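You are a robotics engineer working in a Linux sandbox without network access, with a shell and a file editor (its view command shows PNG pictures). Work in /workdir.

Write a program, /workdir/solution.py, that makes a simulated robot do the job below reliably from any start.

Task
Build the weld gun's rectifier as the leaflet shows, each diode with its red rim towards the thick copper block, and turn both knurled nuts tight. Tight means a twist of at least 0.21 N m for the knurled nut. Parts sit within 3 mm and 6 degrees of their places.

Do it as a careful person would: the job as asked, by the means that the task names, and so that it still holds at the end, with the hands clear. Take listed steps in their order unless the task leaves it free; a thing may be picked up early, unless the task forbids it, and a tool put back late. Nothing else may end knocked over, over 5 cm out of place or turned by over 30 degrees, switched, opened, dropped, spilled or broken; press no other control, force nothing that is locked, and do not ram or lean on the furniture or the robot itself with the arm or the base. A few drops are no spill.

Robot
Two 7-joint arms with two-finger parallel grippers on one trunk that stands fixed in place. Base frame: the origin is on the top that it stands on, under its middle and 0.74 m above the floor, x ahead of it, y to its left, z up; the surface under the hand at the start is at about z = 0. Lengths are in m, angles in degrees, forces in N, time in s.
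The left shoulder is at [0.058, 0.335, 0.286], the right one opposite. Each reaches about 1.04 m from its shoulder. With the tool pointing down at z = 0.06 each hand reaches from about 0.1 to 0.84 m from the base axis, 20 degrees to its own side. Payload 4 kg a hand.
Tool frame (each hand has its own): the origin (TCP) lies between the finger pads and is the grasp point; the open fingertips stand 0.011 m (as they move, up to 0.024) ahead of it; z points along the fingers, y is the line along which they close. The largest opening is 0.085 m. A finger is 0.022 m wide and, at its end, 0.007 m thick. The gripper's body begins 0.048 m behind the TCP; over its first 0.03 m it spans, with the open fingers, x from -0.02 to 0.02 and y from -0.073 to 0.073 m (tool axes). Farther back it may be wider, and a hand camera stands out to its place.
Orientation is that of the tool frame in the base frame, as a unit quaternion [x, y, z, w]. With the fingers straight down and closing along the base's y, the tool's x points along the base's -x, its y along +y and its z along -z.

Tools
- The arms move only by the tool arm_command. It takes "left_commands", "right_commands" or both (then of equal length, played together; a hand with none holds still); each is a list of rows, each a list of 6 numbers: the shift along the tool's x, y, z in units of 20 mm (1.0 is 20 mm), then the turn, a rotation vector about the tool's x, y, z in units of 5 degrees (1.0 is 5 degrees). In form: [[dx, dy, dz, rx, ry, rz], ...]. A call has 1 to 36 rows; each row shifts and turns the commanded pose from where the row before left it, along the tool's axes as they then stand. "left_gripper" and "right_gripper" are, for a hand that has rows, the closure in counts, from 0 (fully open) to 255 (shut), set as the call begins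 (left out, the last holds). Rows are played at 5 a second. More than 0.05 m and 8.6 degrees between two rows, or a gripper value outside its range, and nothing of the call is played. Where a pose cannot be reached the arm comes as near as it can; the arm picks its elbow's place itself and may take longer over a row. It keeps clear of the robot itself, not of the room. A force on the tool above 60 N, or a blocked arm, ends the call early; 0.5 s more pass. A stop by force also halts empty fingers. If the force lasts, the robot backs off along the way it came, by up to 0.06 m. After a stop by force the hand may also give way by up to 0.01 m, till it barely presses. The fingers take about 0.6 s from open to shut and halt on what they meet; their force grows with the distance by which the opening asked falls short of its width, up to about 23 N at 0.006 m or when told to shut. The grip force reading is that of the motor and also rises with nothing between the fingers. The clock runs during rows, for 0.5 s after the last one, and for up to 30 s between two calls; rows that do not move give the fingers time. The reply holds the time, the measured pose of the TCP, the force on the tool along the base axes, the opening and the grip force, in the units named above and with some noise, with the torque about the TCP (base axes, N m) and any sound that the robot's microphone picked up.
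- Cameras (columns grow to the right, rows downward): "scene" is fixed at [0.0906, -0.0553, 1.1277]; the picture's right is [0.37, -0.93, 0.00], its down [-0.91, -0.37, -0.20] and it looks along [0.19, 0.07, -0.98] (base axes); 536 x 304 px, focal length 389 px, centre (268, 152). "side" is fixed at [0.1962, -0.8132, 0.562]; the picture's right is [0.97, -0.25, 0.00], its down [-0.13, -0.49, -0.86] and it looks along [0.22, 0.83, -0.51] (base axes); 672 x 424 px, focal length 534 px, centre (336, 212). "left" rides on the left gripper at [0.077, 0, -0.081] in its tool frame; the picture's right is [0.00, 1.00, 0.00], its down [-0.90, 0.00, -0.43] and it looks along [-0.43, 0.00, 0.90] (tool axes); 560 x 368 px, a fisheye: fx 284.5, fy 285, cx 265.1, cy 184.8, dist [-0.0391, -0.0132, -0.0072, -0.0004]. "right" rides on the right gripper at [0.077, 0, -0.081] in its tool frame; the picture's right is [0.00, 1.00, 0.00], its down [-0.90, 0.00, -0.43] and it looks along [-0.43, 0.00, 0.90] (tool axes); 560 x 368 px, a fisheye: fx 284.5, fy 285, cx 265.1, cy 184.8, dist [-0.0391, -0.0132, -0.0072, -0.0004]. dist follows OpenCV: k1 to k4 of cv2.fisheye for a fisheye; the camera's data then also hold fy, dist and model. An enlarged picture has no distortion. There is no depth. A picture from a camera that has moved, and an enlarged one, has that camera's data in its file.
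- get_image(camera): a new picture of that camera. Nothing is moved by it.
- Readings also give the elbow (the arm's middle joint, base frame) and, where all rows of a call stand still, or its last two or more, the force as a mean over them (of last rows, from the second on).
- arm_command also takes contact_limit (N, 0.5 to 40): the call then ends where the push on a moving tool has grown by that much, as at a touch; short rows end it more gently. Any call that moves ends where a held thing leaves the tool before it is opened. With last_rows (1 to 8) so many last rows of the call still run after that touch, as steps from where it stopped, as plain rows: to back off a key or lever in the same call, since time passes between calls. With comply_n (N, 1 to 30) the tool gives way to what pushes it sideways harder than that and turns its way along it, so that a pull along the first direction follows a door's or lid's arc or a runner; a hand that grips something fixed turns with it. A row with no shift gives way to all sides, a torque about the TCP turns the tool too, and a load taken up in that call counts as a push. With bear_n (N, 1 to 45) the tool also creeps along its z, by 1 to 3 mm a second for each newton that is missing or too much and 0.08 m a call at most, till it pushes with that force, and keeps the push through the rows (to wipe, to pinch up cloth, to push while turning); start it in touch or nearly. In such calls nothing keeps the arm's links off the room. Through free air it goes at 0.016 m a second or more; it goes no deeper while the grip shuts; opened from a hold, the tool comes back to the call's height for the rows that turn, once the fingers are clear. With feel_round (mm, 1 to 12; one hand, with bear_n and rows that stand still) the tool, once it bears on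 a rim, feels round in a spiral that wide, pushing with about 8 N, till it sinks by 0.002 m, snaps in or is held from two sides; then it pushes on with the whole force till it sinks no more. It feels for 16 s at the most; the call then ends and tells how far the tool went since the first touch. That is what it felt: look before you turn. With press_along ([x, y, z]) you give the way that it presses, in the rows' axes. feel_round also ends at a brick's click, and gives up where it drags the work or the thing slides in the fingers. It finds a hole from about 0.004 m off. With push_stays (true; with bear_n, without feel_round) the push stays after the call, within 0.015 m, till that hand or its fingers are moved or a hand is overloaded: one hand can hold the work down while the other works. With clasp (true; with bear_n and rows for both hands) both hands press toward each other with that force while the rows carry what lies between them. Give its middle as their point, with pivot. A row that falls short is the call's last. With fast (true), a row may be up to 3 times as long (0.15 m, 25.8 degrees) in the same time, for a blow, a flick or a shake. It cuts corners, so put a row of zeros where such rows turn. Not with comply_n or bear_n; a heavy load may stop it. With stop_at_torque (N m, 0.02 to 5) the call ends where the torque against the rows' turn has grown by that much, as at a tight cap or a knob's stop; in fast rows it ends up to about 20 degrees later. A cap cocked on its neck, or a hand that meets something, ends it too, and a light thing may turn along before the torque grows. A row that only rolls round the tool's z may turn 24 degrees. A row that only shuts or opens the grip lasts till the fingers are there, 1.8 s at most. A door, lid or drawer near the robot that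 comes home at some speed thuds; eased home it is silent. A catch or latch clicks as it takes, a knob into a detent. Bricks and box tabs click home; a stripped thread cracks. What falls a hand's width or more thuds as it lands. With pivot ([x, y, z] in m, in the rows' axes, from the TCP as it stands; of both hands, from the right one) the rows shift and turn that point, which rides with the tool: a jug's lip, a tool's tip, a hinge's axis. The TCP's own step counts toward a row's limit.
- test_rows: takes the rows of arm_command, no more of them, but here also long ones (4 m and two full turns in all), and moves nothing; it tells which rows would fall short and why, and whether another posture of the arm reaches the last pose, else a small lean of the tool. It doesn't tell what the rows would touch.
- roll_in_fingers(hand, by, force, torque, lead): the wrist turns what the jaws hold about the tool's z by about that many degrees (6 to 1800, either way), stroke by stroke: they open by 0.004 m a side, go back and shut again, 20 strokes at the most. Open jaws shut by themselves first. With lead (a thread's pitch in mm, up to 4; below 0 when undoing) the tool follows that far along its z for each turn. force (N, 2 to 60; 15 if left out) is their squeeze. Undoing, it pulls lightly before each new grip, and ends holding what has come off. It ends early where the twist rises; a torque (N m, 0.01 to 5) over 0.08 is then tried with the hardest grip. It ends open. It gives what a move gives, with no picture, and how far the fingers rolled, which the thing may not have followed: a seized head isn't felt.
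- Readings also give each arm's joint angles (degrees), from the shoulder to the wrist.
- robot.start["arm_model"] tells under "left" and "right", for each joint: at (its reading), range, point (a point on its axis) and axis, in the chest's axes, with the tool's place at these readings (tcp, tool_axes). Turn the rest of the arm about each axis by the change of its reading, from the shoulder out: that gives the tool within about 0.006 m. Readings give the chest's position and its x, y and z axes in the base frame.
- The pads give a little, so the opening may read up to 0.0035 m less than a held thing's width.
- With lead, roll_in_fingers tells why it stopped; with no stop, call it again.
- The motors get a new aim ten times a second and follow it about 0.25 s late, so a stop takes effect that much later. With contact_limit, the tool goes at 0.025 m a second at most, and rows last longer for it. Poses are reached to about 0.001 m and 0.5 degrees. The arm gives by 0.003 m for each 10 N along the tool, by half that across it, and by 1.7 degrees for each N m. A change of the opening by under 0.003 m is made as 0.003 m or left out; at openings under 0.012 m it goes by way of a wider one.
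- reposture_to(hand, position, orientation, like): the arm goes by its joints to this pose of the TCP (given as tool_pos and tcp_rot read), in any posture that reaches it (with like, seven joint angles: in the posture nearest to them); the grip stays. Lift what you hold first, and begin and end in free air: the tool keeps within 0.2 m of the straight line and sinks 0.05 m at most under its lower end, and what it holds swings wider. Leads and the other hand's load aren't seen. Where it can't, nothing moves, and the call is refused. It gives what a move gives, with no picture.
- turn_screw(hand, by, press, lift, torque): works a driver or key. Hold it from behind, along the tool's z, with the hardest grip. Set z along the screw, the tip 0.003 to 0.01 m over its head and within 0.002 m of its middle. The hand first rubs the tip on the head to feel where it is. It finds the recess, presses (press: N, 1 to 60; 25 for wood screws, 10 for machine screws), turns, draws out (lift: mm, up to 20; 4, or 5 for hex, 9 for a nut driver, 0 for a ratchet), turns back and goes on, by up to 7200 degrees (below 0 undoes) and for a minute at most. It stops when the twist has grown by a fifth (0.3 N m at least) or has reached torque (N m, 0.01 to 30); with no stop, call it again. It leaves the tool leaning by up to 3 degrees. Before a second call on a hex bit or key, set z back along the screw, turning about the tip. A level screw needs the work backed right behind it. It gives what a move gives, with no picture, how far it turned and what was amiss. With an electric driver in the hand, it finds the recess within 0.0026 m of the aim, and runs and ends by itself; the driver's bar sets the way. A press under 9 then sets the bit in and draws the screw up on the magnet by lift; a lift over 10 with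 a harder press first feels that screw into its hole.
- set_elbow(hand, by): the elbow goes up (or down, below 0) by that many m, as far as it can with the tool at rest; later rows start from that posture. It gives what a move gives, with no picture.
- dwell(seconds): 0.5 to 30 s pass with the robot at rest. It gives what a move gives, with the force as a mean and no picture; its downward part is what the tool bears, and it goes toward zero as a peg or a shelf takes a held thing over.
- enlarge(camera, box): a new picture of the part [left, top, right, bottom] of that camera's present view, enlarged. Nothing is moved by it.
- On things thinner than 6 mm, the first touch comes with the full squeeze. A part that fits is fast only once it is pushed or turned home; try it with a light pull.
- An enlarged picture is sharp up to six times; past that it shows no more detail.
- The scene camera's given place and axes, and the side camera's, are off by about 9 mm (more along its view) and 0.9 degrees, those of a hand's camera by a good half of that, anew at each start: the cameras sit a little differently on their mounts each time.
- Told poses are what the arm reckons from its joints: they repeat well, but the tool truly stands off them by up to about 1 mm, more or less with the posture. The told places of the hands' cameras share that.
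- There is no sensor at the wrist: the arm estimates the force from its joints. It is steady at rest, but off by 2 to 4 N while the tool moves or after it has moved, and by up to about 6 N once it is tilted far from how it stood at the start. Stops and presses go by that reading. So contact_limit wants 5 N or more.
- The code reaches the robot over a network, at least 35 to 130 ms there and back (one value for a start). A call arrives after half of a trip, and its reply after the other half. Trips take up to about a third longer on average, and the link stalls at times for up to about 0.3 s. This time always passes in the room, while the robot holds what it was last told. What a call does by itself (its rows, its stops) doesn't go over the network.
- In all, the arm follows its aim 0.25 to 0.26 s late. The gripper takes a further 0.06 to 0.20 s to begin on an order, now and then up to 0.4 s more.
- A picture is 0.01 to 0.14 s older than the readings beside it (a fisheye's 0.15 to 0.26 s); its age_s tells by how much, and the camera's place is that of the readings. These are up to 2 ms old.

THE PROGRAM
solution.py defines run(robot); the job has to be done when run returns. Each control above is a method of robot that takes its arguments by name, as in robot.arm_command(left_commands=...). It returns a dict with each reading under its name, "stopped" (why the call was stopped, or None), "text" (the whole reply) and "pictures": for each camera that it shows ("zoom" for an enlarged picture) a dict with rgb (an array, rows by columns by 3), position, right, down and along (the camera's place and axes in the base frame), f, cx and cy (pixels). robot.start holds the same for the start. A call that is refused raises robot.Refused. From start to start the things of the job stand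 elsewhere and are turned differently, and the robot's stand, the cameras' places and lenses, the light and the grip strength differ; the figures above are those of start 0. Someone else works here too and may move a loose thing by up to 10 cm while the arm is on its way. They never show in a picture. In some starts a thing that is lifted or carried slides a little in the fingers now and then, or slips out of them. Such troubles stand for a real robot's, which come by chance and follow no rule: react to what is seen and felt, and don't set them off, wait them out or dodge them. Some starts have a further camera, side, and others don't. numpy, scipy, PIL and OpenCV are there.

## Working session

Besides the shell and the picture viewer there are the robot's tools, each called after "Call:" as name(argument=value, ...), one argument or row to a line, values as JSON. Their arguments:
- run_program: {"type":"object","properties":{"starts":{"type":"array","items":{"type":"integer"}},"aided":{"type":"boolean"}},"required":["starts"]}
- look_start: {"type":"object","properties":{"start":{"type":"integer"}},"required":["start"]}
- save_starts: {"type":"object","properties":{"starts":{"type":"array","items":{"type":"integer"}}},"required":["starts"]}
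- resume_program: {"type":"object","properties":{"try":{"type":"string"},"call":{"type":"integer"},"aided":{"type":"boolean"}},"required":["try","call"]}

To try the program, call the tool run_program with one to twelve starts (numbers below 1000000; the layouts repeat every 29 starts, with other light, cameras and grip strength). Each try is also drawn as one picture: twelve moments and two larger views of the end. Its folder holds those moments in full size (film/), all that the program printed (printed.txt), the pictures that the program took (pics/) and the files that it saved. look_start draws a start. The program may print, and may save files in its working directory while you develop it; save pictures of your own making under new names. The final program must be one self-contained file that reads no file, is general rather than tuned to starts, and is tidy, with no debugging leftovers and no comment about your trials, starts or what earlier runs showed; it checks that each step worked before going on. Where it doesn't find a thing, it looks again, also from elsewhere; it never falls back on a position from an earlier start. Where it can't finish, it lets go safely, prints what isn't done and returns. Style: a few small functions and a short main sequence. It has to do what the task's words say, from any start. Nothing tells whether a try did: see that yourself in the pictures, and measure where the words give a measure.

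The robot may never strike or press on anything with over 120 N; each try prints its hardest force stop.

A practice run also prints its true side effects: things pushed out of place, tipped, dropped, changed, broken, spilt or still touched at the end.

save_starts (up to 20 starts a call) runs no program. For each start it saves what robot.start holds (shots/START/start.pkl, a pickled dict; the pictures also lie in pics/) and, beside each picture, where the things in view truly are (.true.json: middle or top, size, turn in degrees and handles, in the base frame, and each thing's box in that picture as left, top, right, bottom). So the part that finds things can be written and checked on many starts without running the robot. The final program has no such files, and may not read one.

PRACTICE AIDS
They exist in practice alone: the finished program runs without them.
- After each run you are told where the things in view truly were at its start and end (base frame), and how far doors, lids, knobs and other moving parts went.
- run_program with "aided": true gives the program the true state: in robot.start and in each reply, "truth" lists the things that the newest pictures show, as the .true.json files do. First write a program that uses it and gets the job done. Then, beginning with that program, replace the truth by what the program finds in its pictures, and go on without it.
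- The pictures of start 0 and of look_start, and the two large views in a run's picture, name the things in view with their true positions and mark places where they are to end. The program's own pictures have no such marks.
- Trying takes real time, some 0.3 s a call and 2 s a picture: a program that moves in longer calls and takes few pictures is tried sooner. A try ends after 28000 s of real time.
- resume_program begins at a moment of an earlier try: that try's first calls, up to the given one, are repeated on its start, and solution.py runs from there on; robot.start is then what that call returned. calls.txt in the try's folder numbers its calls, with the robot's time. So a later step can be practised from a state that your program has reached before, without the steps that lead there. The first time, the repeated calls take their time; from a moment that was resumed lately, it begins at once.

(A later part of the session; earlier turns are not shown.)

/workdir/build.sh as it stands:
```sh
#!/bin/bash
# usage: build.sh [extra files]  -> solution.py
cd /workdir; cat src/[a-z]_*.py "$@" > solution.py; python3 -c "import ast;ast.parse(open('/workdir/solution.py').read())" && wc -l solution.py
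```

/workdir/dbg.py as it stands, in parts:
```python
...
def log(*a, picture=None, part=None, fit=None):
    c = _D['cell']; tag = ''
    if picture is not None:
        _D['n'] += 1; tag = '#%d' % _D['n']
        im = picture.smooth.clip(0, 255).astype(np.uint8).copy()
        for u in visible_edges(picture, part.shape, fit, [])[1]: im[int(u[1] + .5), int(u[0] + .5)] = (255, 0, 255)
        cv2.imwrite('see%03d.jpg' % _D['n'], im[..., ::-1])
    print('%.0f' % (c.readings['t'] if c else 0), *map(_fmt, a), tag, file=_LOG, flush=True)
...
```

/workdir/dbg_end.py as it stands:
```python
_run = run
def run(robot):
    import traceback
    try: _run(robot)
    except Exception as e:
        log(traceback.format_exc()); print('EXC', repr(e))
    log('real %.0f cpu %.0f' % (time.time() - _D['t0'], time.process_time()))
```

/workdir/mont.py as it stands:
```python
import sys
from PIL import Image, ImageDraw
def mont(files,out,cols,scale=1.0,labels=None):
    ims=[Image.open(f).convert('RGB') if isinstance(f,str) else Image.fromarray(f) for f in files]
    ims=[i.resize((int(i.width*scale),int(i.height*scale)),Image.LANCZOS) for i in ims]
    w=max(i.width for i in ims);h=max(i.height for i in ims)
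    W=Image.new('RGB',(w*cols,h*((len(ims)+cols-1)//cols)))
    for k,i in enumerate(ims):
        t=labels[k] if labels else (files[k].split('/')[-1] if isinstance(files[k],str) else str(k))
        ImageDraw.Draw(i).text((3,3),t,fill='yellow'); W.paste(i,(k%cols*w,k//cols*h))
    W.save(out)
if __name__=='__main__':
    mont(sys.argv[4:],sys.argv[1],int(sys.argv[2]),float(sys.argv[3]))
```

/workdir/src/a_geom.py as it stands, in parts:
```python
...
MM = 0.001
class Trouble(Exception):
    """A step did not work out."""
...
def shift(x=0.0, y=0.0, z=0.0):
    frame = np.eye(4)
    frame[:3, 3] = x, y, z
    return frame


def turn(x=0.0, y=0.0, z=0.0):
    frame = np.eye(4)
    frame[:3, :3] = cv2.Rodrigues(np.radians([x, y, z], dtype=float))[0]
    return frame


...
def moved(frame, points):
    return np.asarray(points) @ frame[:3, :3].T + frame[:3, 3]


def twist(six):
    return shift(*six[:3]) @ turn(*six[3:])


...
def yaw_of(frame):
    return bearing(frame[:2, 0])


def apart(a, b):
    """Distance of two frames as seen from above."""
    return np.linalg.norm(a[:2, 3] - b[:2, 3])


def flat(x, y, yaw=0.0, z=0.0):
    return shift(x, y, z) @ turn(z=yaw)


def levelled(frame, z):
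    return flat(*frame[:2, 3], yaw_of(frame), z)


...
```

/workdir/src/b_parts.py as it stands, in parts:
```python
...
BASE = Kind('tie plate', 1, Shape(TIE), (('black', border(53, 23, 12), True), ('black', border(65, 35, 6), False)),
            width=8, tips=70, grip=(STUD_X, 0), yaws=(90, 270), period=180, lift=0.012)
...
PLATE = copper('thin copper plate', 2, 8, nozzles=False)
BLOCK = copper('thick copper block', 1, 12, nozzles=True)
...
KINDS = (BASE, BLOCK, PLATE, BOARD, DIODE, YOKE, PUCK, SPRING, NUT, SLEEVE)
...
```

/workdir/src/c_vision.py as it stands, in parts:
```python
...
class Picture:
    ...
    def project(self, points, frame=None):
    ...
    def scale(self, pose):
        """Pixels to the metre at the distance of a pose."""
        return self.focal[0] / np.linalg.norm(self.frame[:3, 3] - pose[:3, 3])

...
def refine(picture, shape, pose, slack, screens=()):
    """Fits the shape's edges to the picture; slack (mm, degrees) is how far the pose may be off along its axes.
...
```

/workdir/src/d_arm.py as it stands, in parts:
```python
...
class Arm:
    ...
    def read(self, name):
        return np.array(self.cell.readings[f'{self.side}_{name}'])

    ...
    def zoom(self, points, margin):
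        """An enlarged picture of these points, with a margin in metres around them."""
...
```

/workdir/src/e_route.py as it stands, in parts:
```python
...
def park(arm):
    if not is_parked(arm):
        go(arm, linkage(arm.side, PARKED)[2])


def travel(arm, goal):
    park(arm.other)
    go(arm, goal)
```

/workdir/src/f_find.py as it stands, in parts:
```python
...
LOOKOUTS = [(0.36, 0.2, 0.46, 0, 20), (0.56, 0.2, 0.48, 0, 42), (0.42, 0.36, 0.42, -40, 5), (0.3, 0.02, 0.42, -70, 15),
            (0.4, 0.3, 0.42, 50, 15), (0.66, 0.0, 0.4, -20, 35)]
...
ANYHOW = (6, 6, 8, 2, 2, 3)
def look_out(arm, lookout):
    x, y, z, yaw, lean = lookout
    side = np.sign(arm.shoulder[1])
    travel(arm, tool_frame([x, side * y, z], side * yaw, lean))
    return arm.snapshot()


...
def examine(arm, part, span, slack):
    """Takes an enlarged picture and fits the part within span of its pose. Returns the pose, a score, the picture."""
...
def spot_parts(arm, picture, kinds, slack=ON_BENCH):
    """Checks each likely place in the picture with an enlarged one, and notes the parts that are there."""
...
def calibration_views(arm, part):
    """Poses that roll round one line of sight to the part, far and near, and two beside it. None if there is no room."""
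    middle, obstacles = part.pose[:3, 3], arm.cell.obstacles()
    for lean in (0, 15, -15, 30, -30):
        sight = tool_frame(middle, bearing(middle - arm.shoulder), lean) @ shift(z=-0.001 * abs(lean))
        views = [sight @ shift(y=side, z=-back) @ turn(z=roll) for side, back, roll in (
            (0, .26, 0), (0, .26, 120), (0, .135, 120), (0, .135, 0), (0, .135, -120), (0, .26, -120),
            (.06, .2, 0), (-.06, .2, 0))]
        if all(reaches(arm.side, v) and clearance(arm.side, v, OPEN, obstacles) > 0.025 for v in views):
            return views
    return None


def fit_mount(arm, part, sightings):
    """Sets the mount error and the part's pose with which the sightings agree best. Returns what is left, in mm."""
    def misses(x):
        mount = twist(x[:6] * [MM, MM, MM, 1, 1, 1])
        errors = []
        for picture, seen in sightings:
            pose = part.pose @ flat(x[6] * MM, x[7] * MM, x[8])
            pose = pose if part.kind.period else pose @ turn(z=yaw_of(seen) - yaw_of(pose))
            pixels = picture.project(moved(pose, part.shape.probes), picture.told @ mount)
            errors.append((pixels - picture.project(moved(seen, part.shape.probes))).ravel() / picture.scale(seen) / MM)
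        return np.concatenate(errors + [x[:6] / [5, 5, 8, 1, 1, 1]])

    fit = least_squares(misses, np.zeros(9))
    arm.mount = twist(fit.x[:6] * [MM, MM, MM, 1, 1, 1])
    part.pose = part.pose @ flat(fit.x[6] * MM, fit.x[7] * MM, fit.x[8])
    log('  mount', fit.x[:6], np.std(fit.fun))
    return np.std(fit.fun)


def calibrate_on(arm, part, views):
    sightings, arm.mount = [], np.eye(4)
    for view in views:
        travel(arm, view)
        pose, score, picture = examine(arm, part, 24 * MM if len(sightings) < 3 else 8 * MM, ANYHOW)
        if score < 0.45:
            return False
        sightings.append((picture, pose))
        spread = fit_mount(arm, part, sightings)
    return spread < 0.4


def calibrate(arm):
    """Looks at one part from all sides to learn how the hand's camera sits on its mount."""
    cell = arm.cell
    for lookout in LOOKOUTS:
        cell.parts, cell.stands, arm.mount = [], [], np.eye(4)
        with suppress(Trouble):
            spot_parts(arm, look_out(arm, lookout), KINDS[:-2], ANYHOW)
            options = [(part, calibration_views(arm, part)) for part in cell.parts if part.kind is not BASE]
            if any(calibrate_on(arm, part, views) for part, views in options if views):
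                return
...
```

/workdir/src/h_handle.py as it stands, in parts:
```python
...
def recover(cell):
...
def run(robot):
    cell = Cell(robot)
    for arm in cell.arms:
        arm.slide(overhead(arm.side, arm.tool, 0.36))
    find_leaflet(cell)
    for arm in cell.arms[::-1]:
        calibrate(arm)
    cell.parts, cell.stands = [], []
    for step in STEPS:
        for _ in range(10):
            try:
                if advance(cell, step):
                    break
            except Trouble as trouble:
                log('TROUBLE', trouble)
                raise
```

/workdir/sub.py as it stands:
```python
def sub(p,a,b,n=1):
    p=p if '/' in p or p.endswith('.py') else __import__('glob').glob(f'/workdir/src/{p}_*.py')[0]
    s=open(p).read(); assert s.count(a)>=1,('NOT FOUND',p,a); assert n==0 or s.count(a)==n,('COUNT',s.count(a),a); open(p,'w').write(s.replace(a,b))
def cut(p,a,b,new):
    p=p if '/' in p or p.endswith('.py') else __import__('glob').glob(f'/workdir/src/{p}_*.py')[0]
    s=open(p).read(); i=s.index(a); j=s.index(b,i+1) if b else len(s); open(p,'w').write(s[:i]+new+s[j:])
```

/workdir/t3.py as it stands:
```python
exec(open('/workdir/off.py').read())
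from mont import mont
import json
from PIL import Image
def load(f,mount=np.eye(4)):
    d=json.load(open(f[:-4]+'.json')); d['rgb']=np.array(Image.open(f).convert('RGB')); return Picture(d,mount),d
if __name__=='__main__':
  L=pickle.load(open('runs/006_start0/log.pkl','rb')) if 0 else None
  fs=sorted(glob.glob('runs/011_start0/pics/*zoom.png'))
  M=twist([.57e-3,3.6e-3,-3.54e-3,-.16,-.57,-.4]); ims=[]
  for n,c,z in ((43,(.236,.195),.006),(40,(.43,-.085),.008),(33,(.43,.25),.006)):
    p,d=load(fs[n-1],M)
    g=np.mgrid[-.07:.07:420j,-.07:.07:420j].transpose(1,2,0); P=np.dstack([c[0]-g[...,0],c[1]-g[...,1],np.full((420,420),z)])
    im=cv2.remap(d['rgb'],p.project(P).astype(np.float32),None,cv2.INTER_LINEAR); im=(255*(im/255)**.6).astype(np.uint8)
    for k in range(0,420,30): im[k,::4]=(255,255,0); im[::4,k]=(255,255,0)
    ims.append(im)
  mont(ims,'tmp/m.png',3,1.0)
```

```bash
cd /workdir && sed -n '1,/PICK/p' runs/012_start0/log.txt | grep -vE "score 0\.[012]" | cut -c1-135 | sed -n '15,130p' | grep -v " go " | cut -c1-120; tail -3 runs/012_start0/calls.txt | cut -c1-200
```

```text
33   see r thrust puck (451.8 -20.0 -0.9 y0.4 t0.7) d [-0.2 2.0 -0.9 | -0.7 0.1 0.4] score 0.80 edges 0.80 #12
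33   see r disc spring (435.0 -83.6 13.1 y0.1 t0.1) d [0.6 -0.4 -0.9 | 0.1 0.1 0.1] score 0.89 edges 0.92 #13
39   see r thick copper block (289.9 -142.3 -0.8 y-77.6 t0.7) d [-0.9 -0.8 -0.8 | 0.4 -0.6 0.3] score 0.67 edges 0.71 #1
39   mount [ 0.    0.12 -0.65 -0.04 -0.56 -0.27] 0.023 
44   see r thick copper block (290.8 -147.8 -2.3 y-77.8 t1.6) d [8.9 1.4 -2.3 | 0.3 1.6 -0.2] score 0.75 edges 0.85 #15
44   mount [ 2.8   7.55  1.12  0.54 -0.38 -0.39] 0.130 
46   see r thick copper block (285.6 -143.9 0.7 y-77.6 t0.5) d [-1.2 -0.7 0.7 | 0.4 -0.2 -0.1] score 0.65 edges 0.76 #16
46   mount [ 1.14  4.02  0.99 -0.03 -0.21  0.08] 0.133 
53   see r thick copper block (286.6 -145.9 0.3 y-77.6 t1.2) d [1.0 -0.1 0.3 | 1.0 -0.7 0.4] score 0.68 edges 0.75 #17
53   mount [-1.47  2.9   0.98 -0.2   0.53 -1.1 ] 0.240 
60   see r thick copper block (286.6 -146.0 0.8 y-76.6 t0.7) d [0.8 -0.2 0.8 | -0.1 -0.7 -0.0] score 0.82 edges 0.86 #18
60   mount [-4.43  2.69  1.22 -0.24  1.6  -3.43] 0.286 
62   see r thick copper block (287.1 -145.5 -0.2 y-74.0 t1.2) d [-0.0 0.4 -0.2 | -0.3 -1.2 -0.0] score 0.75 edges 0.78 #
62   mount [-2.03  2.72  1.17 -0.21  0.81 -1.9 ] 0.278 
67   see r thick copper block (285.5 -146.2 -0.2 y-75.8 t1.6) d [0.4 -1.4 -0.2 | 1.6 0.4 -0.1] score 0.74 edges 0.82 #20
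67   mount [ 0.    2.68  1.39 -0.2   0.15 -0.51] 0.278 
70   see r thick copper block (286.9 -145.3 -0.7 y-77.2 t0.5) d [0.1 0.3 -0.7 | -0.3 -0.4 0.0] score 0.71 edges 0.74 #21
70   mount [ 0.26  2.73  1.42 -0.2   0.06 -0.33] 0.269 
79   see l tie plate (236.3 67.5 -2.0 y62.8 t0.9) d [-1.9 1.0 -2.0 | -0.2 0.9 -0.2] score 0.51 edges 0.53 #22
79   see l thick copper block (288.2 -151.3 -2.4 y-77.7 t1.0) d [2.0 -0.9 -2.4 | 0.0 -1.0 3.3] score 0.69 edges 0.72 #25
79   see l thin copper plate (319.1 451.8 -9.4 y19.1 t2.3) d [-0.1 2.7 -9.4 | -2.3 0.1 1.1] score 0.82 edges 0.86 #26
79   see l thin copper plate (367.1 49.8 -4.4 y98.3 t1.3) d [-1.7 0.4 -4.4 | 0.3 1.3 -0.7] score 0.71 edges 0.74 #27
79   see l insulating board (434.3 244.5 7.1 y89.6 t0.6) d [0.8 0.0 -6.9 | -0.4 -0.5 -0.4] score 0.98 edges 0.98 #28
79   see l diode (185.8 227.5 -4.7 y0.1 t1.0) d [-3.2 -0.8 -4.7 | -0.6 -0.9 0.1] score 0.82 edges 0.82 #29
79   see l yoke (484.1 -315.3 -0.6 y72.2 t0.8) d [-0.8 0.5 -0.6 | -0.8 -0.2 0.2] score 0.57 edges 0.58 #31
79   see l thrust puck (449.1 -28.7 -5.3 y0.1 t0.9) d [0.1 -3.8 -5.3 | 0.8 0.4 0.1] score 0.70 edges 0.70 #32
79   see l disc spring (432.1 -93.1 10.4 y0.0 t1.6) d [-0.3 -2.7 -3.6 | 1.6 -0.1 0.0] score 0.61 edges 0.61 #33
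88   see l thick copper block (285.7 -149.3 -5.3 y-77.7 t0.6) d [-2.5 -2.0 -5.3 | -0.6 -0.1 -0.1] score 0.84 edges 0.89 
88   mount [-0.01  0.38 -5.27  0.01 -0.51 -0.09] 0.030 
96   see l thick copper block (285.4 -142.9 -2.3 y-77.8 t0.6) d [-6.2 -2.4 -2.3 | 0.4 -0.4 -0.1] score 0.80 edges 0.85 #
96   mount [-2.93  5.24 -4.38  0.16 -0.23 -0.3 ] 0.052 
98   see l thick copper block (287.5 -146.5 -0.1 y-77.7 t0.6) d [2.0 -1.6 -0.1 | 0.5 -0.3 -0.1] score 0.80 edges 0.84 #3
98   mount [ 4.58  8.58 -3.34  0.72 -1.52  0.01] 0.176 
103   see l thick copper block (286.4 -143.6 -0.0 y-78.1 t1.2) d [-1.1 -2.1 -0.0 | 1.2 -0.2 0.2] score 0.80 edges 0.85 #
103   mount [-0.77  5.85 -4.54  0.28 -0.16 -1.84] 0.481 
110   see l thick copper block (286.3 -144.1 0.6 y-75.9 t0.3) d [-0.6 -1.4 0.6 | -0.2 0.2 0.2] score 0.79 edges 0.83 #38
110   mount [ 0.77  5.13 -4.53  0.18 -0.46 -1.53] 0.548 
112   see l thick copper block (286.5 -142.9 -0.5 y-76.4 t0.4) d [-1.7 -0.6 -0.5 | -0.3 0.3 0.0] score 0.77 edges 0.81 #
112   mount [-2.02  4.74 -4.71  0.05  0.36 -2.68] 0.644 
117   see l thick copper block (286.2 -142.3 -0.2 y-75.0 t0.8) d [-2.0 -0.5 -0.2 | -0.7 0.4 0.1] score 0.82 edges 0.87 #
117   mount [ 0.45  4.65 -4.56  0.07 -0.46 -0.93] 0.601 
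120   see l thick copper block (287.4 -145.3 0.0 y-76.9 t0.4) d [1.2 -0.2 0.0 | 0.2 -0.3 0.1] score 0.78 edges 0.82 #41
120   mount [ 1.11  4.73 -3.96  0.09 -0.69 -0.46] 0.592 
125   see l thin copper plate (316.5 453.4 -8.3 y19.2 t0.5) d [-1.9 2.4 -8.3 | -0.4 0.4 0.1] score 0.89 edges 0.93 #42
125   mount [-0.    1.61 -8.75  0.32 -0.25 -0.12] 0.048 
130   see l thin copper plate (310.9 451.2 -2.1 y19.3 t2.3) d [-10.1 -2.4 -2.1 | -2.3 -0.0 0.1] score 0.51 edges 0.54 #4
130   mount [-5.88  2.17 -8.51 -0.48  0.2   0.52] 0.177 
132   see l thin copper plate (316.3 453.0 3.8 y19.1 t2.0) d [1.5 -4.2 3.8 | -1.5 1.3 0.3] score 0.75 edges 0.79 #44
132   mount [ 0.32  6.66 -6.59  0.29 -0.46 -0.98] 0.297 
137   see l thin copper plate (313.1 455.7 1.3 y19.9 t0.9) d [-0.6 -0.3 1.3 | 0.3 0.8 -0.2] score 0.74 edges 0.77 #45
137   mount [-3.79  5.38 -6.13  0.07  0.88 -3.71] 0.323 
144   see l thin copper plate (312.8 455.2 2.0 y23.4 t1.1) d [-0.5 -0.2 2.0 | 0.8 -0.7 0.3] score 0.80 edges 0.84 #46
144   mount [-7.38  5.22 -5.47  0.01  2.17 -6.6 ] 0.343 
146   see l thin copper plate (311.6 455.1 1.1 y26.3 t0.4) d [-1.3 0.6 1.1 | 0.3 -0.1 0.0] score 0.70 edges 0.73 #47
146   mount [-8.74  4.74 -5.32 -0.14  2.57 -7.19] 0.413 
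152   see l thin copper plate (306.2 451.1 0.9 y27.3 t1.0) d [-7.6 -0.5 0.9 | -0.7 0.7 0.3] score 0.72 edges 0.75 #48
152   mount [ 0.69  4.41 -5.51 -0.07 -0.53 -0.67] 0.416 
154   see l thin copper plate (313.6 454.8 -0.9 y19.3 t1.1) d [0.0 -1.0 -0.9 | 0.4 1.1 -0.5] score 0.76 edges 0.79 #49
154   mount [ 0.83  4.46 -4.65 -0.03 -0.6  -0.55] 0.440 
158   see l thin copper plate (363.5 52.0 -7.2 y98.3 t0.3) d [2.7 3.2 -7.2 | -0.2 -0.3 0.0] score 0.75 edges 0.78 #50
158   mount [-0.01  1.36 -7.32  0.06  0.25  0.12] 0.039 
164   see l thin copper plate (357.5 59.3 1.8 y98.6 t1.5) d [11.0 5.1 1.8 | 0.9 -1.2 0.3] score 0.74 edges 0.77 #51
164   mount [-0.79  2.68 -4.83 -0.4  -0.39 -0.14] 0.097 
166   see l thin copper plate (363.9 54.9 0.8 y98.3 t0.9) d [-1.1 0.2 0.8 | 0.9 0.0 -0.1] score 0.86 edges 0.90 #52
166   mount [ 1.84  2.69 -4.56 -0.39 -0.75 -0.45] 0.113 
171   see l thin copper plate (363.9 55.6 -0.8 y98.4 t0.7) d [-0.4 0.1 -0.8 | -0.2 -0.6 -0.1] score 0.75 edges 0.78 #53
171   mount [-2.64  3.35 -4.68 -0.31  0.59 -3.02] 0.149 
178   see l thin copper plate (363.3 55.3 -1.1 y101.6 t1.6) d [-0.3 0.4 -1.1 | 1.1 1.2 0.1] score 0.91 edges 0.95 #54
178   mount [-2.77  3.31 -4.72 -0.32  0.65 -3.18] 0.159 
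181   see l thin copper plate (363.4 55.5 -1.6 y101.8 t1.4) d [-0.1 0.3 -1.6 | 0.2 1.4 0.1] score 0.89 edges 0.93 #55
181   mount [-3.11  3.21 -4.8  -0.35  0.75 -3.34] 0.166 
186   see l thin copper plate (361.0 59.1 -2.1 y101.9 t1.6) d [3.8 1.9 -2.1 | 0.4 -1.5 0.1] score 0.78 edges 0.81 #56
186   mount [ 1.2   3.2  -4.59 -0.31 -0.64 -0.45] 0.195 
188   see l thin copper plate (363.7 55.6 -0.1 y98.5 t1.9) d [-0.3 0.4 -0.1 | -1.8 -0.5 -0.2] score 0.83 edges 0.87 #57
188   mount [ 1.21  3.18 -4.2  -0.3  -0.66 -0.42] 0.231 
191   see l tie plate (230.8 72.2 -0.0 y63.2 t0.0) d [-0.1 0.6 -0.0 | 0.0 -0.0 0.2] score 0.55 edges 0.56 #58
191   see l thick copper block (284.7 -144.8 -0.2 y-77.3 t0.0) d [2.7 -1.3 -0.2 | 0.0 0.0 3.7] score 0.73 edges 0.77 #61
191   see l thin copper plate (362.2 56.3 0.0 y98.5 t0.0) d [-0.1 0.2 0.0 | 0.0 0.0 -0.5] score 0.70 edges 0.73 #62
191   see l thin copper plate (311.6 456.6 -0.0 y19.4 t0.0) d [-2.8 -2.2 -0.0 | 0.0 0.0 1.4] score 0.62 edges 0.66 #63
191   see l insulating board (428.1 250.5 13.9 y89.9 t0.0) d [0.5 -0.1 -0.1 | 0.0 0.0 -0.1] score 0.96 edges 0.96 #64
191   see l diode (178.7 232.3 -0.0 y-0.3 t0.0) d [-2.0 -0.5 -0.0 | -0.0 -0.0 -0.3] score 0.83 edges 0.83 #65
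225 343.5 s enlarge
226 345.3 s arm_command
227 345.4 s enlarge
```

```bash
cd /workdir && cat > t5.py <<'E'
exec(open('/workdir/t3.py').read().split("if __name__")[0])
fs=sorted(glob.glob('runs/012_start0/pics/*zoom.png'))
print(open(fs[40][:-4]+'.json').read()[:600].replace('\n',''))
for n0,kind,pose,M in ((14,BLOCK,flat(.2865,-.1453,-77.4),[.26,2.73,1.42,-.2,.06,-.33]),(34,BLOCK,flat(.2865,-.1445,-77.4),[1.11,4.73,-3.96,.09,-.69,-.46]),(42,PLATE,flat(.3135,.455,19.3),[.83,4.46,-4.65,-.03,-.6,-.55]),(50,PLATE,flat(.3637,.0555,98.5),[1.21,3.18,-4.2,-.3,-.66,-.42])):
    M=twist(np.array(M)*[MM,MM,MM,1,1,1])
    for n in range(n0,n0+8):
        p,d=load(fs[n-1],M)
        q,e=refine(p,kind.shape,pose,ANYHOW); q,e=refine(p,kind.shape,q,(3,3,.01,0,0,3)); q2,e2=refine(p,kind.shape,levelled(q,0),(3,3,.01,0,0,3))
        print(n,fs[n-1][-12:-9],'xyz',(q[:3,3]-pose[:3,3])*1000,'flat',(q2[:2,3]-pose[:2,3])*1000,'yaw %.2f e %.2f %.2f'%(yaw_of(q2),e,e2),'age',d.get('age_s'))
    print()
E
python3 t5.py; sed -n '70,100p' runs/012_start0/calls.txt | cut -c1-60 | tr '\n' ';'
```

```text
{"position": [0.3415, -0.124, 0.3058], "right": [-0.9039, -0.4279, 0.0034], "down": [-0.4204, 0.8893, 0.1799], "along": [-0.08, 0.1612, -0.9836], "f": 1030.3, "cx": 84.5, "cy": 486.9, "age_s": 0.17}
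14 034 xyz [ 0.168  0.206 -0.596] flat [0.286 0.361] yaw -77.42 e 0.71 0.71 age 0.207
15 037 xyz [ 0.057  0.657 -1.668] flat [0.192 0.209] yaw -77.38 e 0.83 0.75 age 0.2
16 039 xyz [ 0.067  0.12  -0.663] flat [ 0.164 -0.092] yaw -77.44 e 0.76 0.73 age 0.197
17 043 xyz [ 0.394 -0.43  -0.461] flat [ 0.394 -0.372] yaw -77.22 e 0.75 0.81 age 0.204
18 047 xyz [ 0.19  -0.478  0.305] flat [ 0.225 -0.366] yaw -77.38 e 0.86 0.84 age 0.201
19 049 xyz [ 0.4   -0.058 -0.316] flat [0.378 0.111] yaw -77.29 e 0.77 0.81 age 0.207
20 052 xyz [ 0.197  0.329 -0.71 ] flat [0.55  0.286] yaw -77.31 e 0.79 0.67 age 0.221
21 054 xyz [ 0.245 -0.192 -0.713] flat [0.343 0.113] yaw -77.35 e 0.73 0.73 age 0.224

34 075 xyz [ 1.239 -0.119 -0.457] flat [ 1.266 -0.08 ] yaw -77.42 e 0.89 0.88 age 0.18
35 079 xyz [ 2.785  0.895 -1.46 ] flat [2.352 1.169] yaw -77.51 e 0.84 0.83 age 0.18
36 081 xyz [ 1.307 -0.216 -1.064] flat [ 0.866 -0.134] yaw -77.45 e 0.84 0.83 age 0.173
37 084 xyz [ 0.558 -0.069 -0.019] flat [ 0.487 -0.1  ] yaw -77.47 e 0.85 0.86 age 0.173
38 088 xyz [ 0.378 -0.044 -0.048] flat [ 0.378 -0.042] yaw -77.33 e 0.83 0.82 age 0.194
39 090 xyz [ 0.391  0.812 -0.915] flat [0.488 1.033] yaw -77.35 e 0.81 0.78 age 0.167
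40 093 xyz [ 1.093  0.041 -0.226] flat [ 1.088 -0.003] yaw -77.37 e 0.87 0.88 age 0.19
41 095 xyz [ 0.761 -0.256 -0.692] flat [ 0.891 -0.113] yaw -77.49 e 0.82 0.81 age 0.17

42 098 xyz [-0.565  0.685 -2.08 ] flat [0.19  0.695] yaw 19.58 e 0.93 0.88 age 0.171
43 100 xyz [-0.182 -0.005  0.206] flat [-0.206  0.082] yaw 19.52 e 0.76 0.76 age 0.184
44 103 xyz [-0.001  0.113  0.71 ] flat [-0.119  0.272] yaw 19.51 e 0.78 0.71 age 0.181
45 105 xyz [-0.405  0.555 -0.987] flat [-0.199  0.383] yaw 19.54 e 0.77 0.85 age 0.178
46 109 xyz [-0.141  0.382  0.423] flat [-0.194  0.182] yaw 19.59 e 0.85 0.76 age 0.181
47 111 xyz [-0.942  0.704  0.109] flat [-0.923  0.662] yaw 19.60 e 0.73 0.74 age 0.188
48 114 xyz [-0.142  0.627  0.044] flat [-0.106  0.676] yaw 19.76 e 0.75 0.76 age 0.178
49 116 xyz [-0.311 -0.223 -1.672] flat [-0.004  0.405] yaw 19.45 e 0.79 0.75 age 0.191

50 118 xyz [-0.07   0.907 -1.559] flat [0.216 0.561] yaw 98.66 e 0.78 0.80 age 0.191
51 121 xyz [0.197 0.567 0.036] flat [0.225 0.565] yaw 98.62 e 0.77 0.77 age 0.181
52 123 xyz [0.399 0.308 0.059] flat [0.442 0.446] yaw 98.52 e 0.87 0.91 age 0.175
53 125 xyz [ 0.121  0.448 -1.026] flat [0.452 0.119] yaw 98.74 e 0.78 0.82 age 0.185
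54 129 xyz [-0.079 -0.145 -1.625] flat [0.335 0.094] yaw 98.41 e 0.94 0.85 age 0.178
55 131 xyz [-0.099  0.031 -2.135] flat [0.326 0.535] yaw 98.49 e 0.94 0.76 age 0.172
56 133 xyz [ 0.149  1.671 -2.726] flat [0.721 0.786] yaw 98.69 e 0.81 0.76 age 0.195
57 136 xyz [-0.09   0.253 -0.506] flat [0.078 0.259] yaw 98.84 e 0.86 0.83 age 0.175

70 102.8 s enlarge;71 108.0 s arm_command;72 110.0 s set_elbow;73 110.0 s enlarge;74 112.1 s arm_command;75 112.2 s enlarge;76 117.3 s arm_command;77 117.3 s enlarge;78 119.9 s arm_command;79 119.9 s enlarge;80 124.7 s arm_command;81 124.7 s enlarge;82 129.6 s arm_command;83 129.7 s enlarge;84 131.8 s arm_command;85 131.8 s enlarge;86 137.2 s arm_command;87 137.3 s enlarge;88 142.4 s arm_command;89 144.2 s set_elbow;90 144.2 s enlarge;91 146.3 s arm_command;92 146.4 s enlarge;93 151.5 s arm_command;94 151.6 s enlarge;95 154.1 s arm_command;96 154.2 s enlarge;97 158.5 s arm_command;98 158.6 s enlarge;99 163.7 s arm_command;100 163.7 s enlarge;
```

```bash
cd /workdir && python3 - <<'E'
from sub import *
cut('f',"def fit_mount",None,'''def fit_mount(arm, part, sightings):
    """Sets the mount error and the part's pose with which the sightings agree best. Returns what is left, in mm."""
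    points = part.shape.probes[::len(part.shape.probes) // 24]

    def misses(x):
        mount, errors = twist(x[:6] * [MM, MM, MM, 1, 1, 1]), []
        for picture, seen in sightings:
            pose = part.pose @ flat(x[6] * MM, x[7] * MM, x[8])
            pose = pose if part.kind.period else pose @ turn(z=yaw_of(seen) - yaw_of(pose))
            pixels = picture.project(moved(pose, points), picture.told @ mount) - picture.project(moved(seen, points))
            errors.append(pixels.ravel() / picture.scale(seen) / MM)
        return np.concatenate(errors + [x[:6] / [4, 4, 7, 0.6, 0.6, 0.6]])

    fit = least_squares(misses, np.zeros(9))
    arm.mount = twist(fit.x[:6] * [MM, MM, MM, 1, 1, 1])
    part.pose = part.pose @ flat(fit.x[6] * MM, fit.x[7] * MM, fit.x[8])
    log('  mount', fit.x[:6], np.std(fit.fun[:-6]))
    return np.std(fit.fun[:-6])


def calibrate_on(arm, part):
    views, sightings, arm.mount = calibration_views(arm, part), [], np.eye(4)
    for view in views:
        travel(arm, view)
        pose, score, picture = examine(arm, part, 24 * MM if len(sightings) < 3 else 8 * MM, ANYHOW)
        if score < 0.45:
            return False
        sightings.append((picture, pose))
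        spread = fit_mount(arm, part, sightings)
    return bool(views) and spread < 0.8


def calibrate(arm):
    """Looks at one part from all sides to learn how the hand's camera sits on its mount."""
    cell = arm.cell
    for lookout in LOOKOUTS:
        with suppress(Trouble):
            if not cell.parts:
                spot_parts(arm, look_out(arm, lookout), KINDS[:-2], ANYHOW)
            parts = [part for part in cell.parts if part.kind is not BASE]
            parts.sort(key=lambda part: (not part.kind.period, apart(part.pose, shift(*arm.shoulder + [0.35, 0, 0]))))
            if any(calibrate_on(arm, part) for part in parts):
                return
        cell.parts, cell.stands, arm.mount = [], [], np.eye(4)
    raise Trouble(f'the {arm.side} camera could not be calibrated')
''')
sub('f',"""far and near, and two beside it. None if there is no room.""","""far and near, and two beside it; if there is room.""")
sub('f',"""            return views
    return None""","""            return views
    return []""")
sub('h',"""                log('TROUBLE', trouble)
                raise
""","""                log('TROUBLE', trouble)
                recover(cell)
        else:
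            raise Trouble('gave up')
    for arm in cell.arms:
        park(arm)
""")
E
./build.sh dbg.py dbg_end.py
```

```text
1392 solution.py
```

Call:
run_program(
  starts=[0,5,18,7],
)

```text
start 0: the program ran to its end; ended at 345 s after 254 calls; force stops 0; side effects: rs diode1 is still touched; picture: runs/013_start0/film.png
truly, at the start (base frame, m): tie plate middle [0.232, 0.073, 0.056], turned 62.0 degrees; insulating sleeve middle [0.235, 0.219, 0.043], turned -90.0 degrees; insulating sleeve middle [0.235, 0.171, 0.043], turned -90.0 degrees; insulating board middle [0.43, 0.25, 0.016], turned -90.0 degrees; thin copper plate middle [0.352, 0.054, 0.006], turned 99.0 degrees; welding diode middle [0.182, 0.232, 0.007], turned 1.0 degrees; thick copper block middle [0.299, -0.142, 0.008], turned 103.0 degrees; welding diode middle [0.197, -0.096, 0.007], turned 123.0 degrees; thin copper plate middle [0.31, 0.467, 0.006], turned 20.0 degrees; thrust puck middle [0.446, -0.021, 0.007], turned 75.0 degrees; disc spring middle [0.43, -0.085, 0.017], turned -90.0 degrees; steel yoke middle [0.484, -0.306, 0.006], turned -108.0 degrees; knurled nut middle [0.414, -0.233, 0.009], turned -71.0 degrees; knurled nut middle [0.214, -0.302, 0.009], turned -146.0 degrees; leaflet middle [0.63, 0.074, 0.133], turned -79.0 degrees
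truly, at the end (base frame, m): tie plate middle [0.232, 0.073, 0.056], turned 61.0 degrees; insulating sleeve middle [0.213, 0.036, 0.05], turned -100.0 degrees; insulating sleeve middle [0.252, 0.11, 0.05], turned -100.0 degrees; insulating board middle [0.233, 0.073, 0.015], turned -118.0 degrees; thin copper plate middle [0.222, 0.079, 0.023], turned 61.0 degrees; welding diode middle [0.182, 0.232, 0.007], turned 1.0 degrees; thick copper block middle [0.299, -0.142, 0.008], turned 103.0 degrees; welding diode middle [0.197, 0.008, 0.246], turned 136.0 degrees; thin copper plate middle [0.31, 0.467, 0.006], turned 20.0 degrees; thrust puck middle [0.446, -0.021, 0.007], turned 75.0 degrees; disc spring middle [0.43, -0.085, 0.017], turned -90.0 degrees; steel yoke middle [0.484, -0.306, 0.006], turned -108.0 degrees; knurled nut middle [0.414, -0.233, 0.009], turned -71.0 degrees; knurled nut middle [0.214, -0.302, 0.009], turned -146.0 degrees
EXC Trouble('gave up')

start 5: the program ran to its end; ended at 430 s after 312 calls; force stops 0; side effects: none; picture: runs/013_start5/film.png
truly, at the start (base frame, m): tie plate middle [0.344, 0.048, 0.056], turned -179.0 degrees; insulating sleeve middle [0.235, 0.219, 0.043], turned -90.0 degrees; insulating sleeve middle [0.235, 0.171, 0.043], turned -90.0 degrees; insulating board middle [0.43, 0.25, 0.016], turned -90.0 degrees; thin copper plate middle [0.217, 0.344, 0.006], turned 29.0 degrees; welding diode middle [0.456, 0.143, 0.007], turned -7.0 degrees; thick copper block middle [0.346, -0.159, 0.008], turned -86.0 degrees; welding diode middle [0.194, 0.109, 0.007], turned 68.0 degrees; thin copper plate middle [0.284, 0.508, 0.006], turned -173.0 degrees; thrust puck middle [0.252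, -0.198, 0.007], turned 180.0 degrees; disc spring middle [0.43, -0.085, 0.017], turned -90.0 degrees; steel yoke middle [0.446, -0.262, 0.006], turned 125.0 degrees; knurled nut middle [0.258, -0.267, 0.009], turned -42.0 degrees; knurled nut middle [0.214, -0.354, 0.009], turned 45.0 degrees; leaflet middle [0.635, 0.1, 0.133], turned -79.0 degrees
truly, at the end (base frame, m): tie plate middle [0.344, 0.047, 0.056], turned -178.0 degrees; insulating sleeve middle [0.303, 0.046, 0.05], turned -101.0 degrees; insulating sleeve middle [0.387, 0.049, 0.05], turned -115.0 degrees; insulating board middle [0.344, 0.048, 0.015], turned -178.0 degrees; thin copper plate middle [0.344, 0.06, 0.023], turned 2.0 degrees; welding diode middle [0.479, -0.001, 0.007], turned 41.0 degrees; thick copper block middle [0.346, -0.159, 0.008], turned -86.0 degrees; welding diode middle [0.194, 0.109, 0.007], turned 68.0 degrees; thin copper plate middle [0.284, 0.508, 0.006], turned -173.0 degrees; thrust puck middle [0.252, -0.198, 0.007], turned 180.0 degrees; disc spring middle [0.43, -0.085, 0.017], turned -90.0 degrees; steel yoke middle [0.446, -0.262, 0.006], turned 125.0 degrees; knurled nut middle [0.258, -0.267, 0.009], turned -42.0 degrees; knurled nut middle [0.214, -0.354, 0.009], turned 45.0 degrees; leaflet middle [0.635, 0.1, 0.133], turned -79.0 degrees
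EXC Trouble('gave up')

start 18: the program ran to its end; ended at 336 s after 238 calls; force stops 0; side effects: none; picture: runs/013_start18/film.png
truly, at the start (base frame, m): tie plate middle [0.359, 0.111, 0.056], turned -73.0 degrees; insulating sleeve middle [0.235, 0.219, 0.043], turned -90.0 degrees; insulating sleeve middle [0.235, 0.171, 0.043], turned -90.0 degrees; insulating board middle [0.43, 0.25, 0.016], turned -90.0 degrees; thin copper plate middle [0.097, 0.104, 0.006], turned -180.0 degrees; welding diode middle [0.154, 0.247, 0.007], turned -38.0 degrees; thick copper block middle [0.215, -0.324, 0.008], turned 62.0 degrees; welding diode middle [0.178, 0.003, 0.007], turned 60.0 degrees; thin copper plate middle [0.219, 0.459, 0.006], turned -68.0 degrees; thrust puck middle [0.27, 0.1, 0.007], turned 106.0 degrees; disc spring middle [0.43, -0.085, 0.017], turned -90.0 degrees; steel yoke middle [0.166, -0.132, 0.006], turned -147.0 degrees; knurled nut middle [0.064, -0.153, 0.009], turned 42.0 degrees; knurled nut middle [0.435, 0.008, 0.009], turned 136.0 degrees; leaflet middle [0.615, 0.073, 0.133], turned -86.0 degrees
truly, at the end (base frame, m): tie plate middle [0.359, 0.111, 0.056], turned -73.0 degrees; insulating sleeve middle [0.235, 0.219, 0.043], turned -90.0 degrees; insulating sleeve middle [0.372, 0.071, 0.05], turned -134.0 degrees; insulating board middle [0.43, 0.25, 0.016], turned -90.0 degrees; thin copper plate middle [0.097, 0.104, 0.006], turned -180.0 degrees; welding diode middle [0.154, 0.247, 0.007], turned -38.0 degrees; thick copper block middle [0.215, -0.324, 0.008], turned 62.0 degrees; welding diode middle [0.178, 0.003, 0.007], turned 60.0 degrees; thin copper plate middle [0.219, 0.459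, 0.006], turned -68.0 degrees; thrust puck middle [0.27, 0.1, 0.007], turned 106.0 degrees; disc spring middle [0.43, -0.085, 0.017], turned -90.0 degrees; steel yoke middle [0.166, -0.132, 0.006], turned -147.0 degrees; knurled nut middle [0.064, -0.153, 0.009], turned 42.0 degrees; knurled nut middle [0.435, 0.008, 0.009], turned 136.0 degrees; leaflet middle [0.615, 0.073, 0.133], turned -86.0 degrees
EXC Trouble('gave up')

start 7: the program ran to its end; ended at 646 s after 406 calls; force stops 0; side effects: none; picture: runs/013_start7/film.png
truly, at the start (base frame, m): tie plate middle [0.57, -0.122, 0.056], turned 72.0 degrees; insulating sleeve middle [0.431, -0.115, 0.043], turned 0.0 degrees; insulating sleeve middle [0.479, -0.115, 0.043], turned 0.0 degrees; insulating board middle [0.4, 0.08, 0.016], turned 0.0 degrees; thin copper plate middle [0.489, -0.283, 0.006], turned -93.0 degrees; welding diode middle [0.53, 0.063, 0.007], turned -97.0 degrees; thick copper block middle [0.647, -0.262, 0.008], turned -160.0 degrees; welding diode middle [0.691, -0.078, 0.007], turned -58.0 degrees; thin copper plate middle [0.171, -0.158, 0.006], turned 149.0 degrees; thrust puck middle [0.829, -0.123, 0.007], turned -21.0 degrees; disc spring middle [0.735, 0.08, 0.017], turned 0.0 degrees; steel yoke middle [0.901, 0.119, 0.006], turned 34.0 degrees; knurled nut middle [0.745, -0.162, 0.009], turned 137.0 degrees; knurled nut middle [0.86, 0.034, 0.009], turned 72.0 degrees; leaflet middle [0.564, 0.254, 0.133], turned 6.0 degrees
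truly, at the end (base frame, m): tie plate middle [0.57, -0.122, 0.056], turned 72.0 degrees; insulating sleeve middle [0.558, -0.162, 0.05], turned -16.0 degrees; insulating sleeve middle [0.583, -0.082, 0.05], turned 9.0 degrees; insulating board middle [0.4, 0.08, 0.016], turned 0.0 degrees; thin copper plate middle [0.489, -0.283, 0.006], turned -93.0 degrees; welding diode middle [0.53, 0.063, 0.007], turned -97.0 degrees; thick copper block middle [0.647, -0.262, 0.008], turned -160.0 degrees; welding diode middle [0.691, -0.078, 0.007], turned -58.0 degrees; thin copper plate middle [0.171, -0.158, 0.006], turned 149.0 degrees; thrust puck middle [0.829, -0.123, 0.007], turned -21.0 degrees; disc spring middle [0.735, 0.08, 0.017], turned 0.0 degrees; steel yoke middle [0.901, 0.119, 0.006], turned 34.0 degrees; knurled nut middle [0.745, -0.162, 0.009], turned 137.0 degrees; knurled nut middle [0.86, 0.034, 0.009], turned 72.0 degrees; leaflet middle [0.564, 0.254, 0.133], turned 6.0 degrees
EXC Trouble('gave up')
```

```bash
cd /workdir; for s in 0 5 18 7; do echo == $s; grep -E "PICK|TROUBLE|seat|NOT IN|ASIDE|real|Error" runs/013_start$s/log.txt | cut -c1-120 | head -50; done
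```

```text
== 0
126 PICK sleeve right (236.1 217.9 74.7 y74.9 t0.0) 0.012 
166  seat sleeve False 0.940 (211.8 35.1 12.9 y61.7 t0.1) [0.  0.  0.6] 
170 PICK sleeve right (236.0 170.6 74.7 y74.9 t0.0) 0.008 
209  seat sleeve False 0.875 (251.6 108.8 12.9 y61.5 t0.2) [ 0.3 -0.1 -0.2] 
213 PICK insulating board right (428.5 248.9 33.3 y89.9 t0.0) 0.011 
252  seat insulating board False 2.010 (232.2 72.3 14.0 y61.5 t0.3) [ 0.2 -0.2  0.7] 
257 PICK thin copper plate right (350.8 52.8 17.6 y98.5 t0.0) 0.009 
296  seat thin copper plate False 1.136 (232.3 72.5 17.1 y61.4 t0.2) [-0.2 -0.2 -2.4] 
301 PICK diode right (196.6 -96.4 22.9 y44.9 t0.0) 0.012 
329 TROUBLE the diode caught on a stud 
332 TROUBLE the diode has shifted in the fingers 
334 TROUBLE the diode has shifted in the fingers 
336 TROUBLE the diode has shifted in the fingers 
337 TROUBLE the diode has shifted in the fingers 
339 TROUBLE the diode has shifted in the fingers 
341 TROUBLE the diode has shifted in the fingers 
343 TROUBLE the diode has shifted in the fingers 
344 TROUBLE the diode has shifted in the fingers 
344 real 588 cpu 19 
== 5
136 PICK sleeve right (236.6 218.7 74.7 y75.0 t0.0) 0.012 
175  seat sleeve False 1.649 (303.4 45.9 13.6 y61.6 t0.0) [-3.5  0.4  0.7] 
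179 PICK sleeve right (237.1 171.3 74.7 y75.0 t0.0) 0.008 
219  seat sleeve False 1.678 (387.6 49.0 13.7 y47.2 t0.2) [-1.3  0.1  2.2] 
223 PICK insulating board right (429.2 250.7 33.3 y90.2 t0.0) 0.011 
265  seat insulating board False 2.706 (345.6 47.1 14.7 y2.2 t0.2) [-0.6 -0.7  1.7] 
270 PICK thin copper plate right (216.0 343.9 17.6 y29.5 t0.0) 0.011 
316  seat thin copper plate False 1.255 (345.8 47.7 17.2 y2.3 t0.3) [-1.4 -0.4 -1.9] 
321 PICK diode right (455.8 143.1 22.9 y44.9 t0.0) 0.012 
350 TROUBLE the diode caught on a stud 
361 TROUBLE the diode caught on a stud 
370 TROUBLE the diode caught on a stud 
380 TROUBLE the diode caught on a stud 
389 TROUBLE the diode caught on a stud 
397 TROUBLE the diode caught on a stud 
405 TROUBLE the diode caught on a stud 
414 TROUBLE the diode caught on a stud 
415 ASIDE (480.0 0.0 0.0 y90.0 t0.0) 
430 real 756 cpu 20 
== 18
158 PICK sleeve right (236.8 221.3 74.7 y74.9 t0.0) 0.012 
166 TROUBLE the sleeve is not where it was 
172 PICK sleeve right (236.8 171.9 74.7 y90.1 t0.0) 0.006 
217  seat sleeve False 0.705 (371.4 72.0 12.7 y46.6 t0.2) [-1.5  0.3  0.1] 
222 PICK sleeve right (236.5 173.7 74.7 y74.9 t0.0) 0.008 
226 TROUBLE the sleeve is not where it was 
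231 PICK sleeve right (237.1 220.1 74.7 y74.8 t0.0) 0.012 
237 TROUBLE the sleeve is not where it was 
243 PICK sleeve right (236.9 220.1 74.7 y74.7 t0.0) 0.012 
250 TROUBLE the sleeve is not where it was 
255 PICK sleeve right (236.7 220.3 74.7 y74.5 t0.0) 0.012 
262 TROUBLE the sleeve is not where it was 
268 PICK sleeve right (237.1 220.2 74.7 y74.8 t0.0) 0.012 
274 TROUBLE the sleeve is not where it was 
280 PICK sleeve right (236.8 219.9 74.7 y74.8 t0.0) 0.012 
287 TROUBLE the sleeve is not where it was 
292 PICK sleeve right (236.8 220.4 74.7 y74.8 t0.0) 0.012 
299 TROUBLE the sleeve is not where it was 
305 PICK sleeve right (236.8 220.1 74.7 y74.9 t0.0) 0.012 
311 TROUBLE the sleeve is not where it was 
316 PICK sleeve right (236.9 220.3 74.7 y74.6 t0.0) 0.012 
323 TROUBLE the sleeve is not where it was 
329 PICK sleeve right (236.9 219.6 74.7 y74.6 t0.0) 0.012 
335 TROUBLE the sleeve is not where it was 
336 real 518 cpu 20 
== 7
136 PICK sleeve right (430.2 -113.7 74.7 y30.3 t0.0) 0.012 
178  seat sleeve False 2.080 (558.2 -162.3 14.1 y12.5 t0.2) [-1.   1.1  2.4] 
182 PICK sleeve right (478.4 -113.7 74.7 y30.0 t0.0) 0.012 
215  seat sleeve False 63.415 (583.1 -82.4 75.4 y27.5 t0.1) [-0.1  0.3  2. ] 
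217 TROUBLE the sleeve is not in the fingers 
270 TROUBLE the sleeve was not found 
322 TROUBLE the sleeve was not found 
376 TROUBLE the sleeve was not found 
429 TROUBLE the sleeve was not found 
483 TROUBLE the sleeve was not found 
540 TROUBLE the sleeve was not found 
592 TROUBLE the sleeve was not found 
646 TROUBLE the sleeve was not found 
646 real 979 cpu 31 
```

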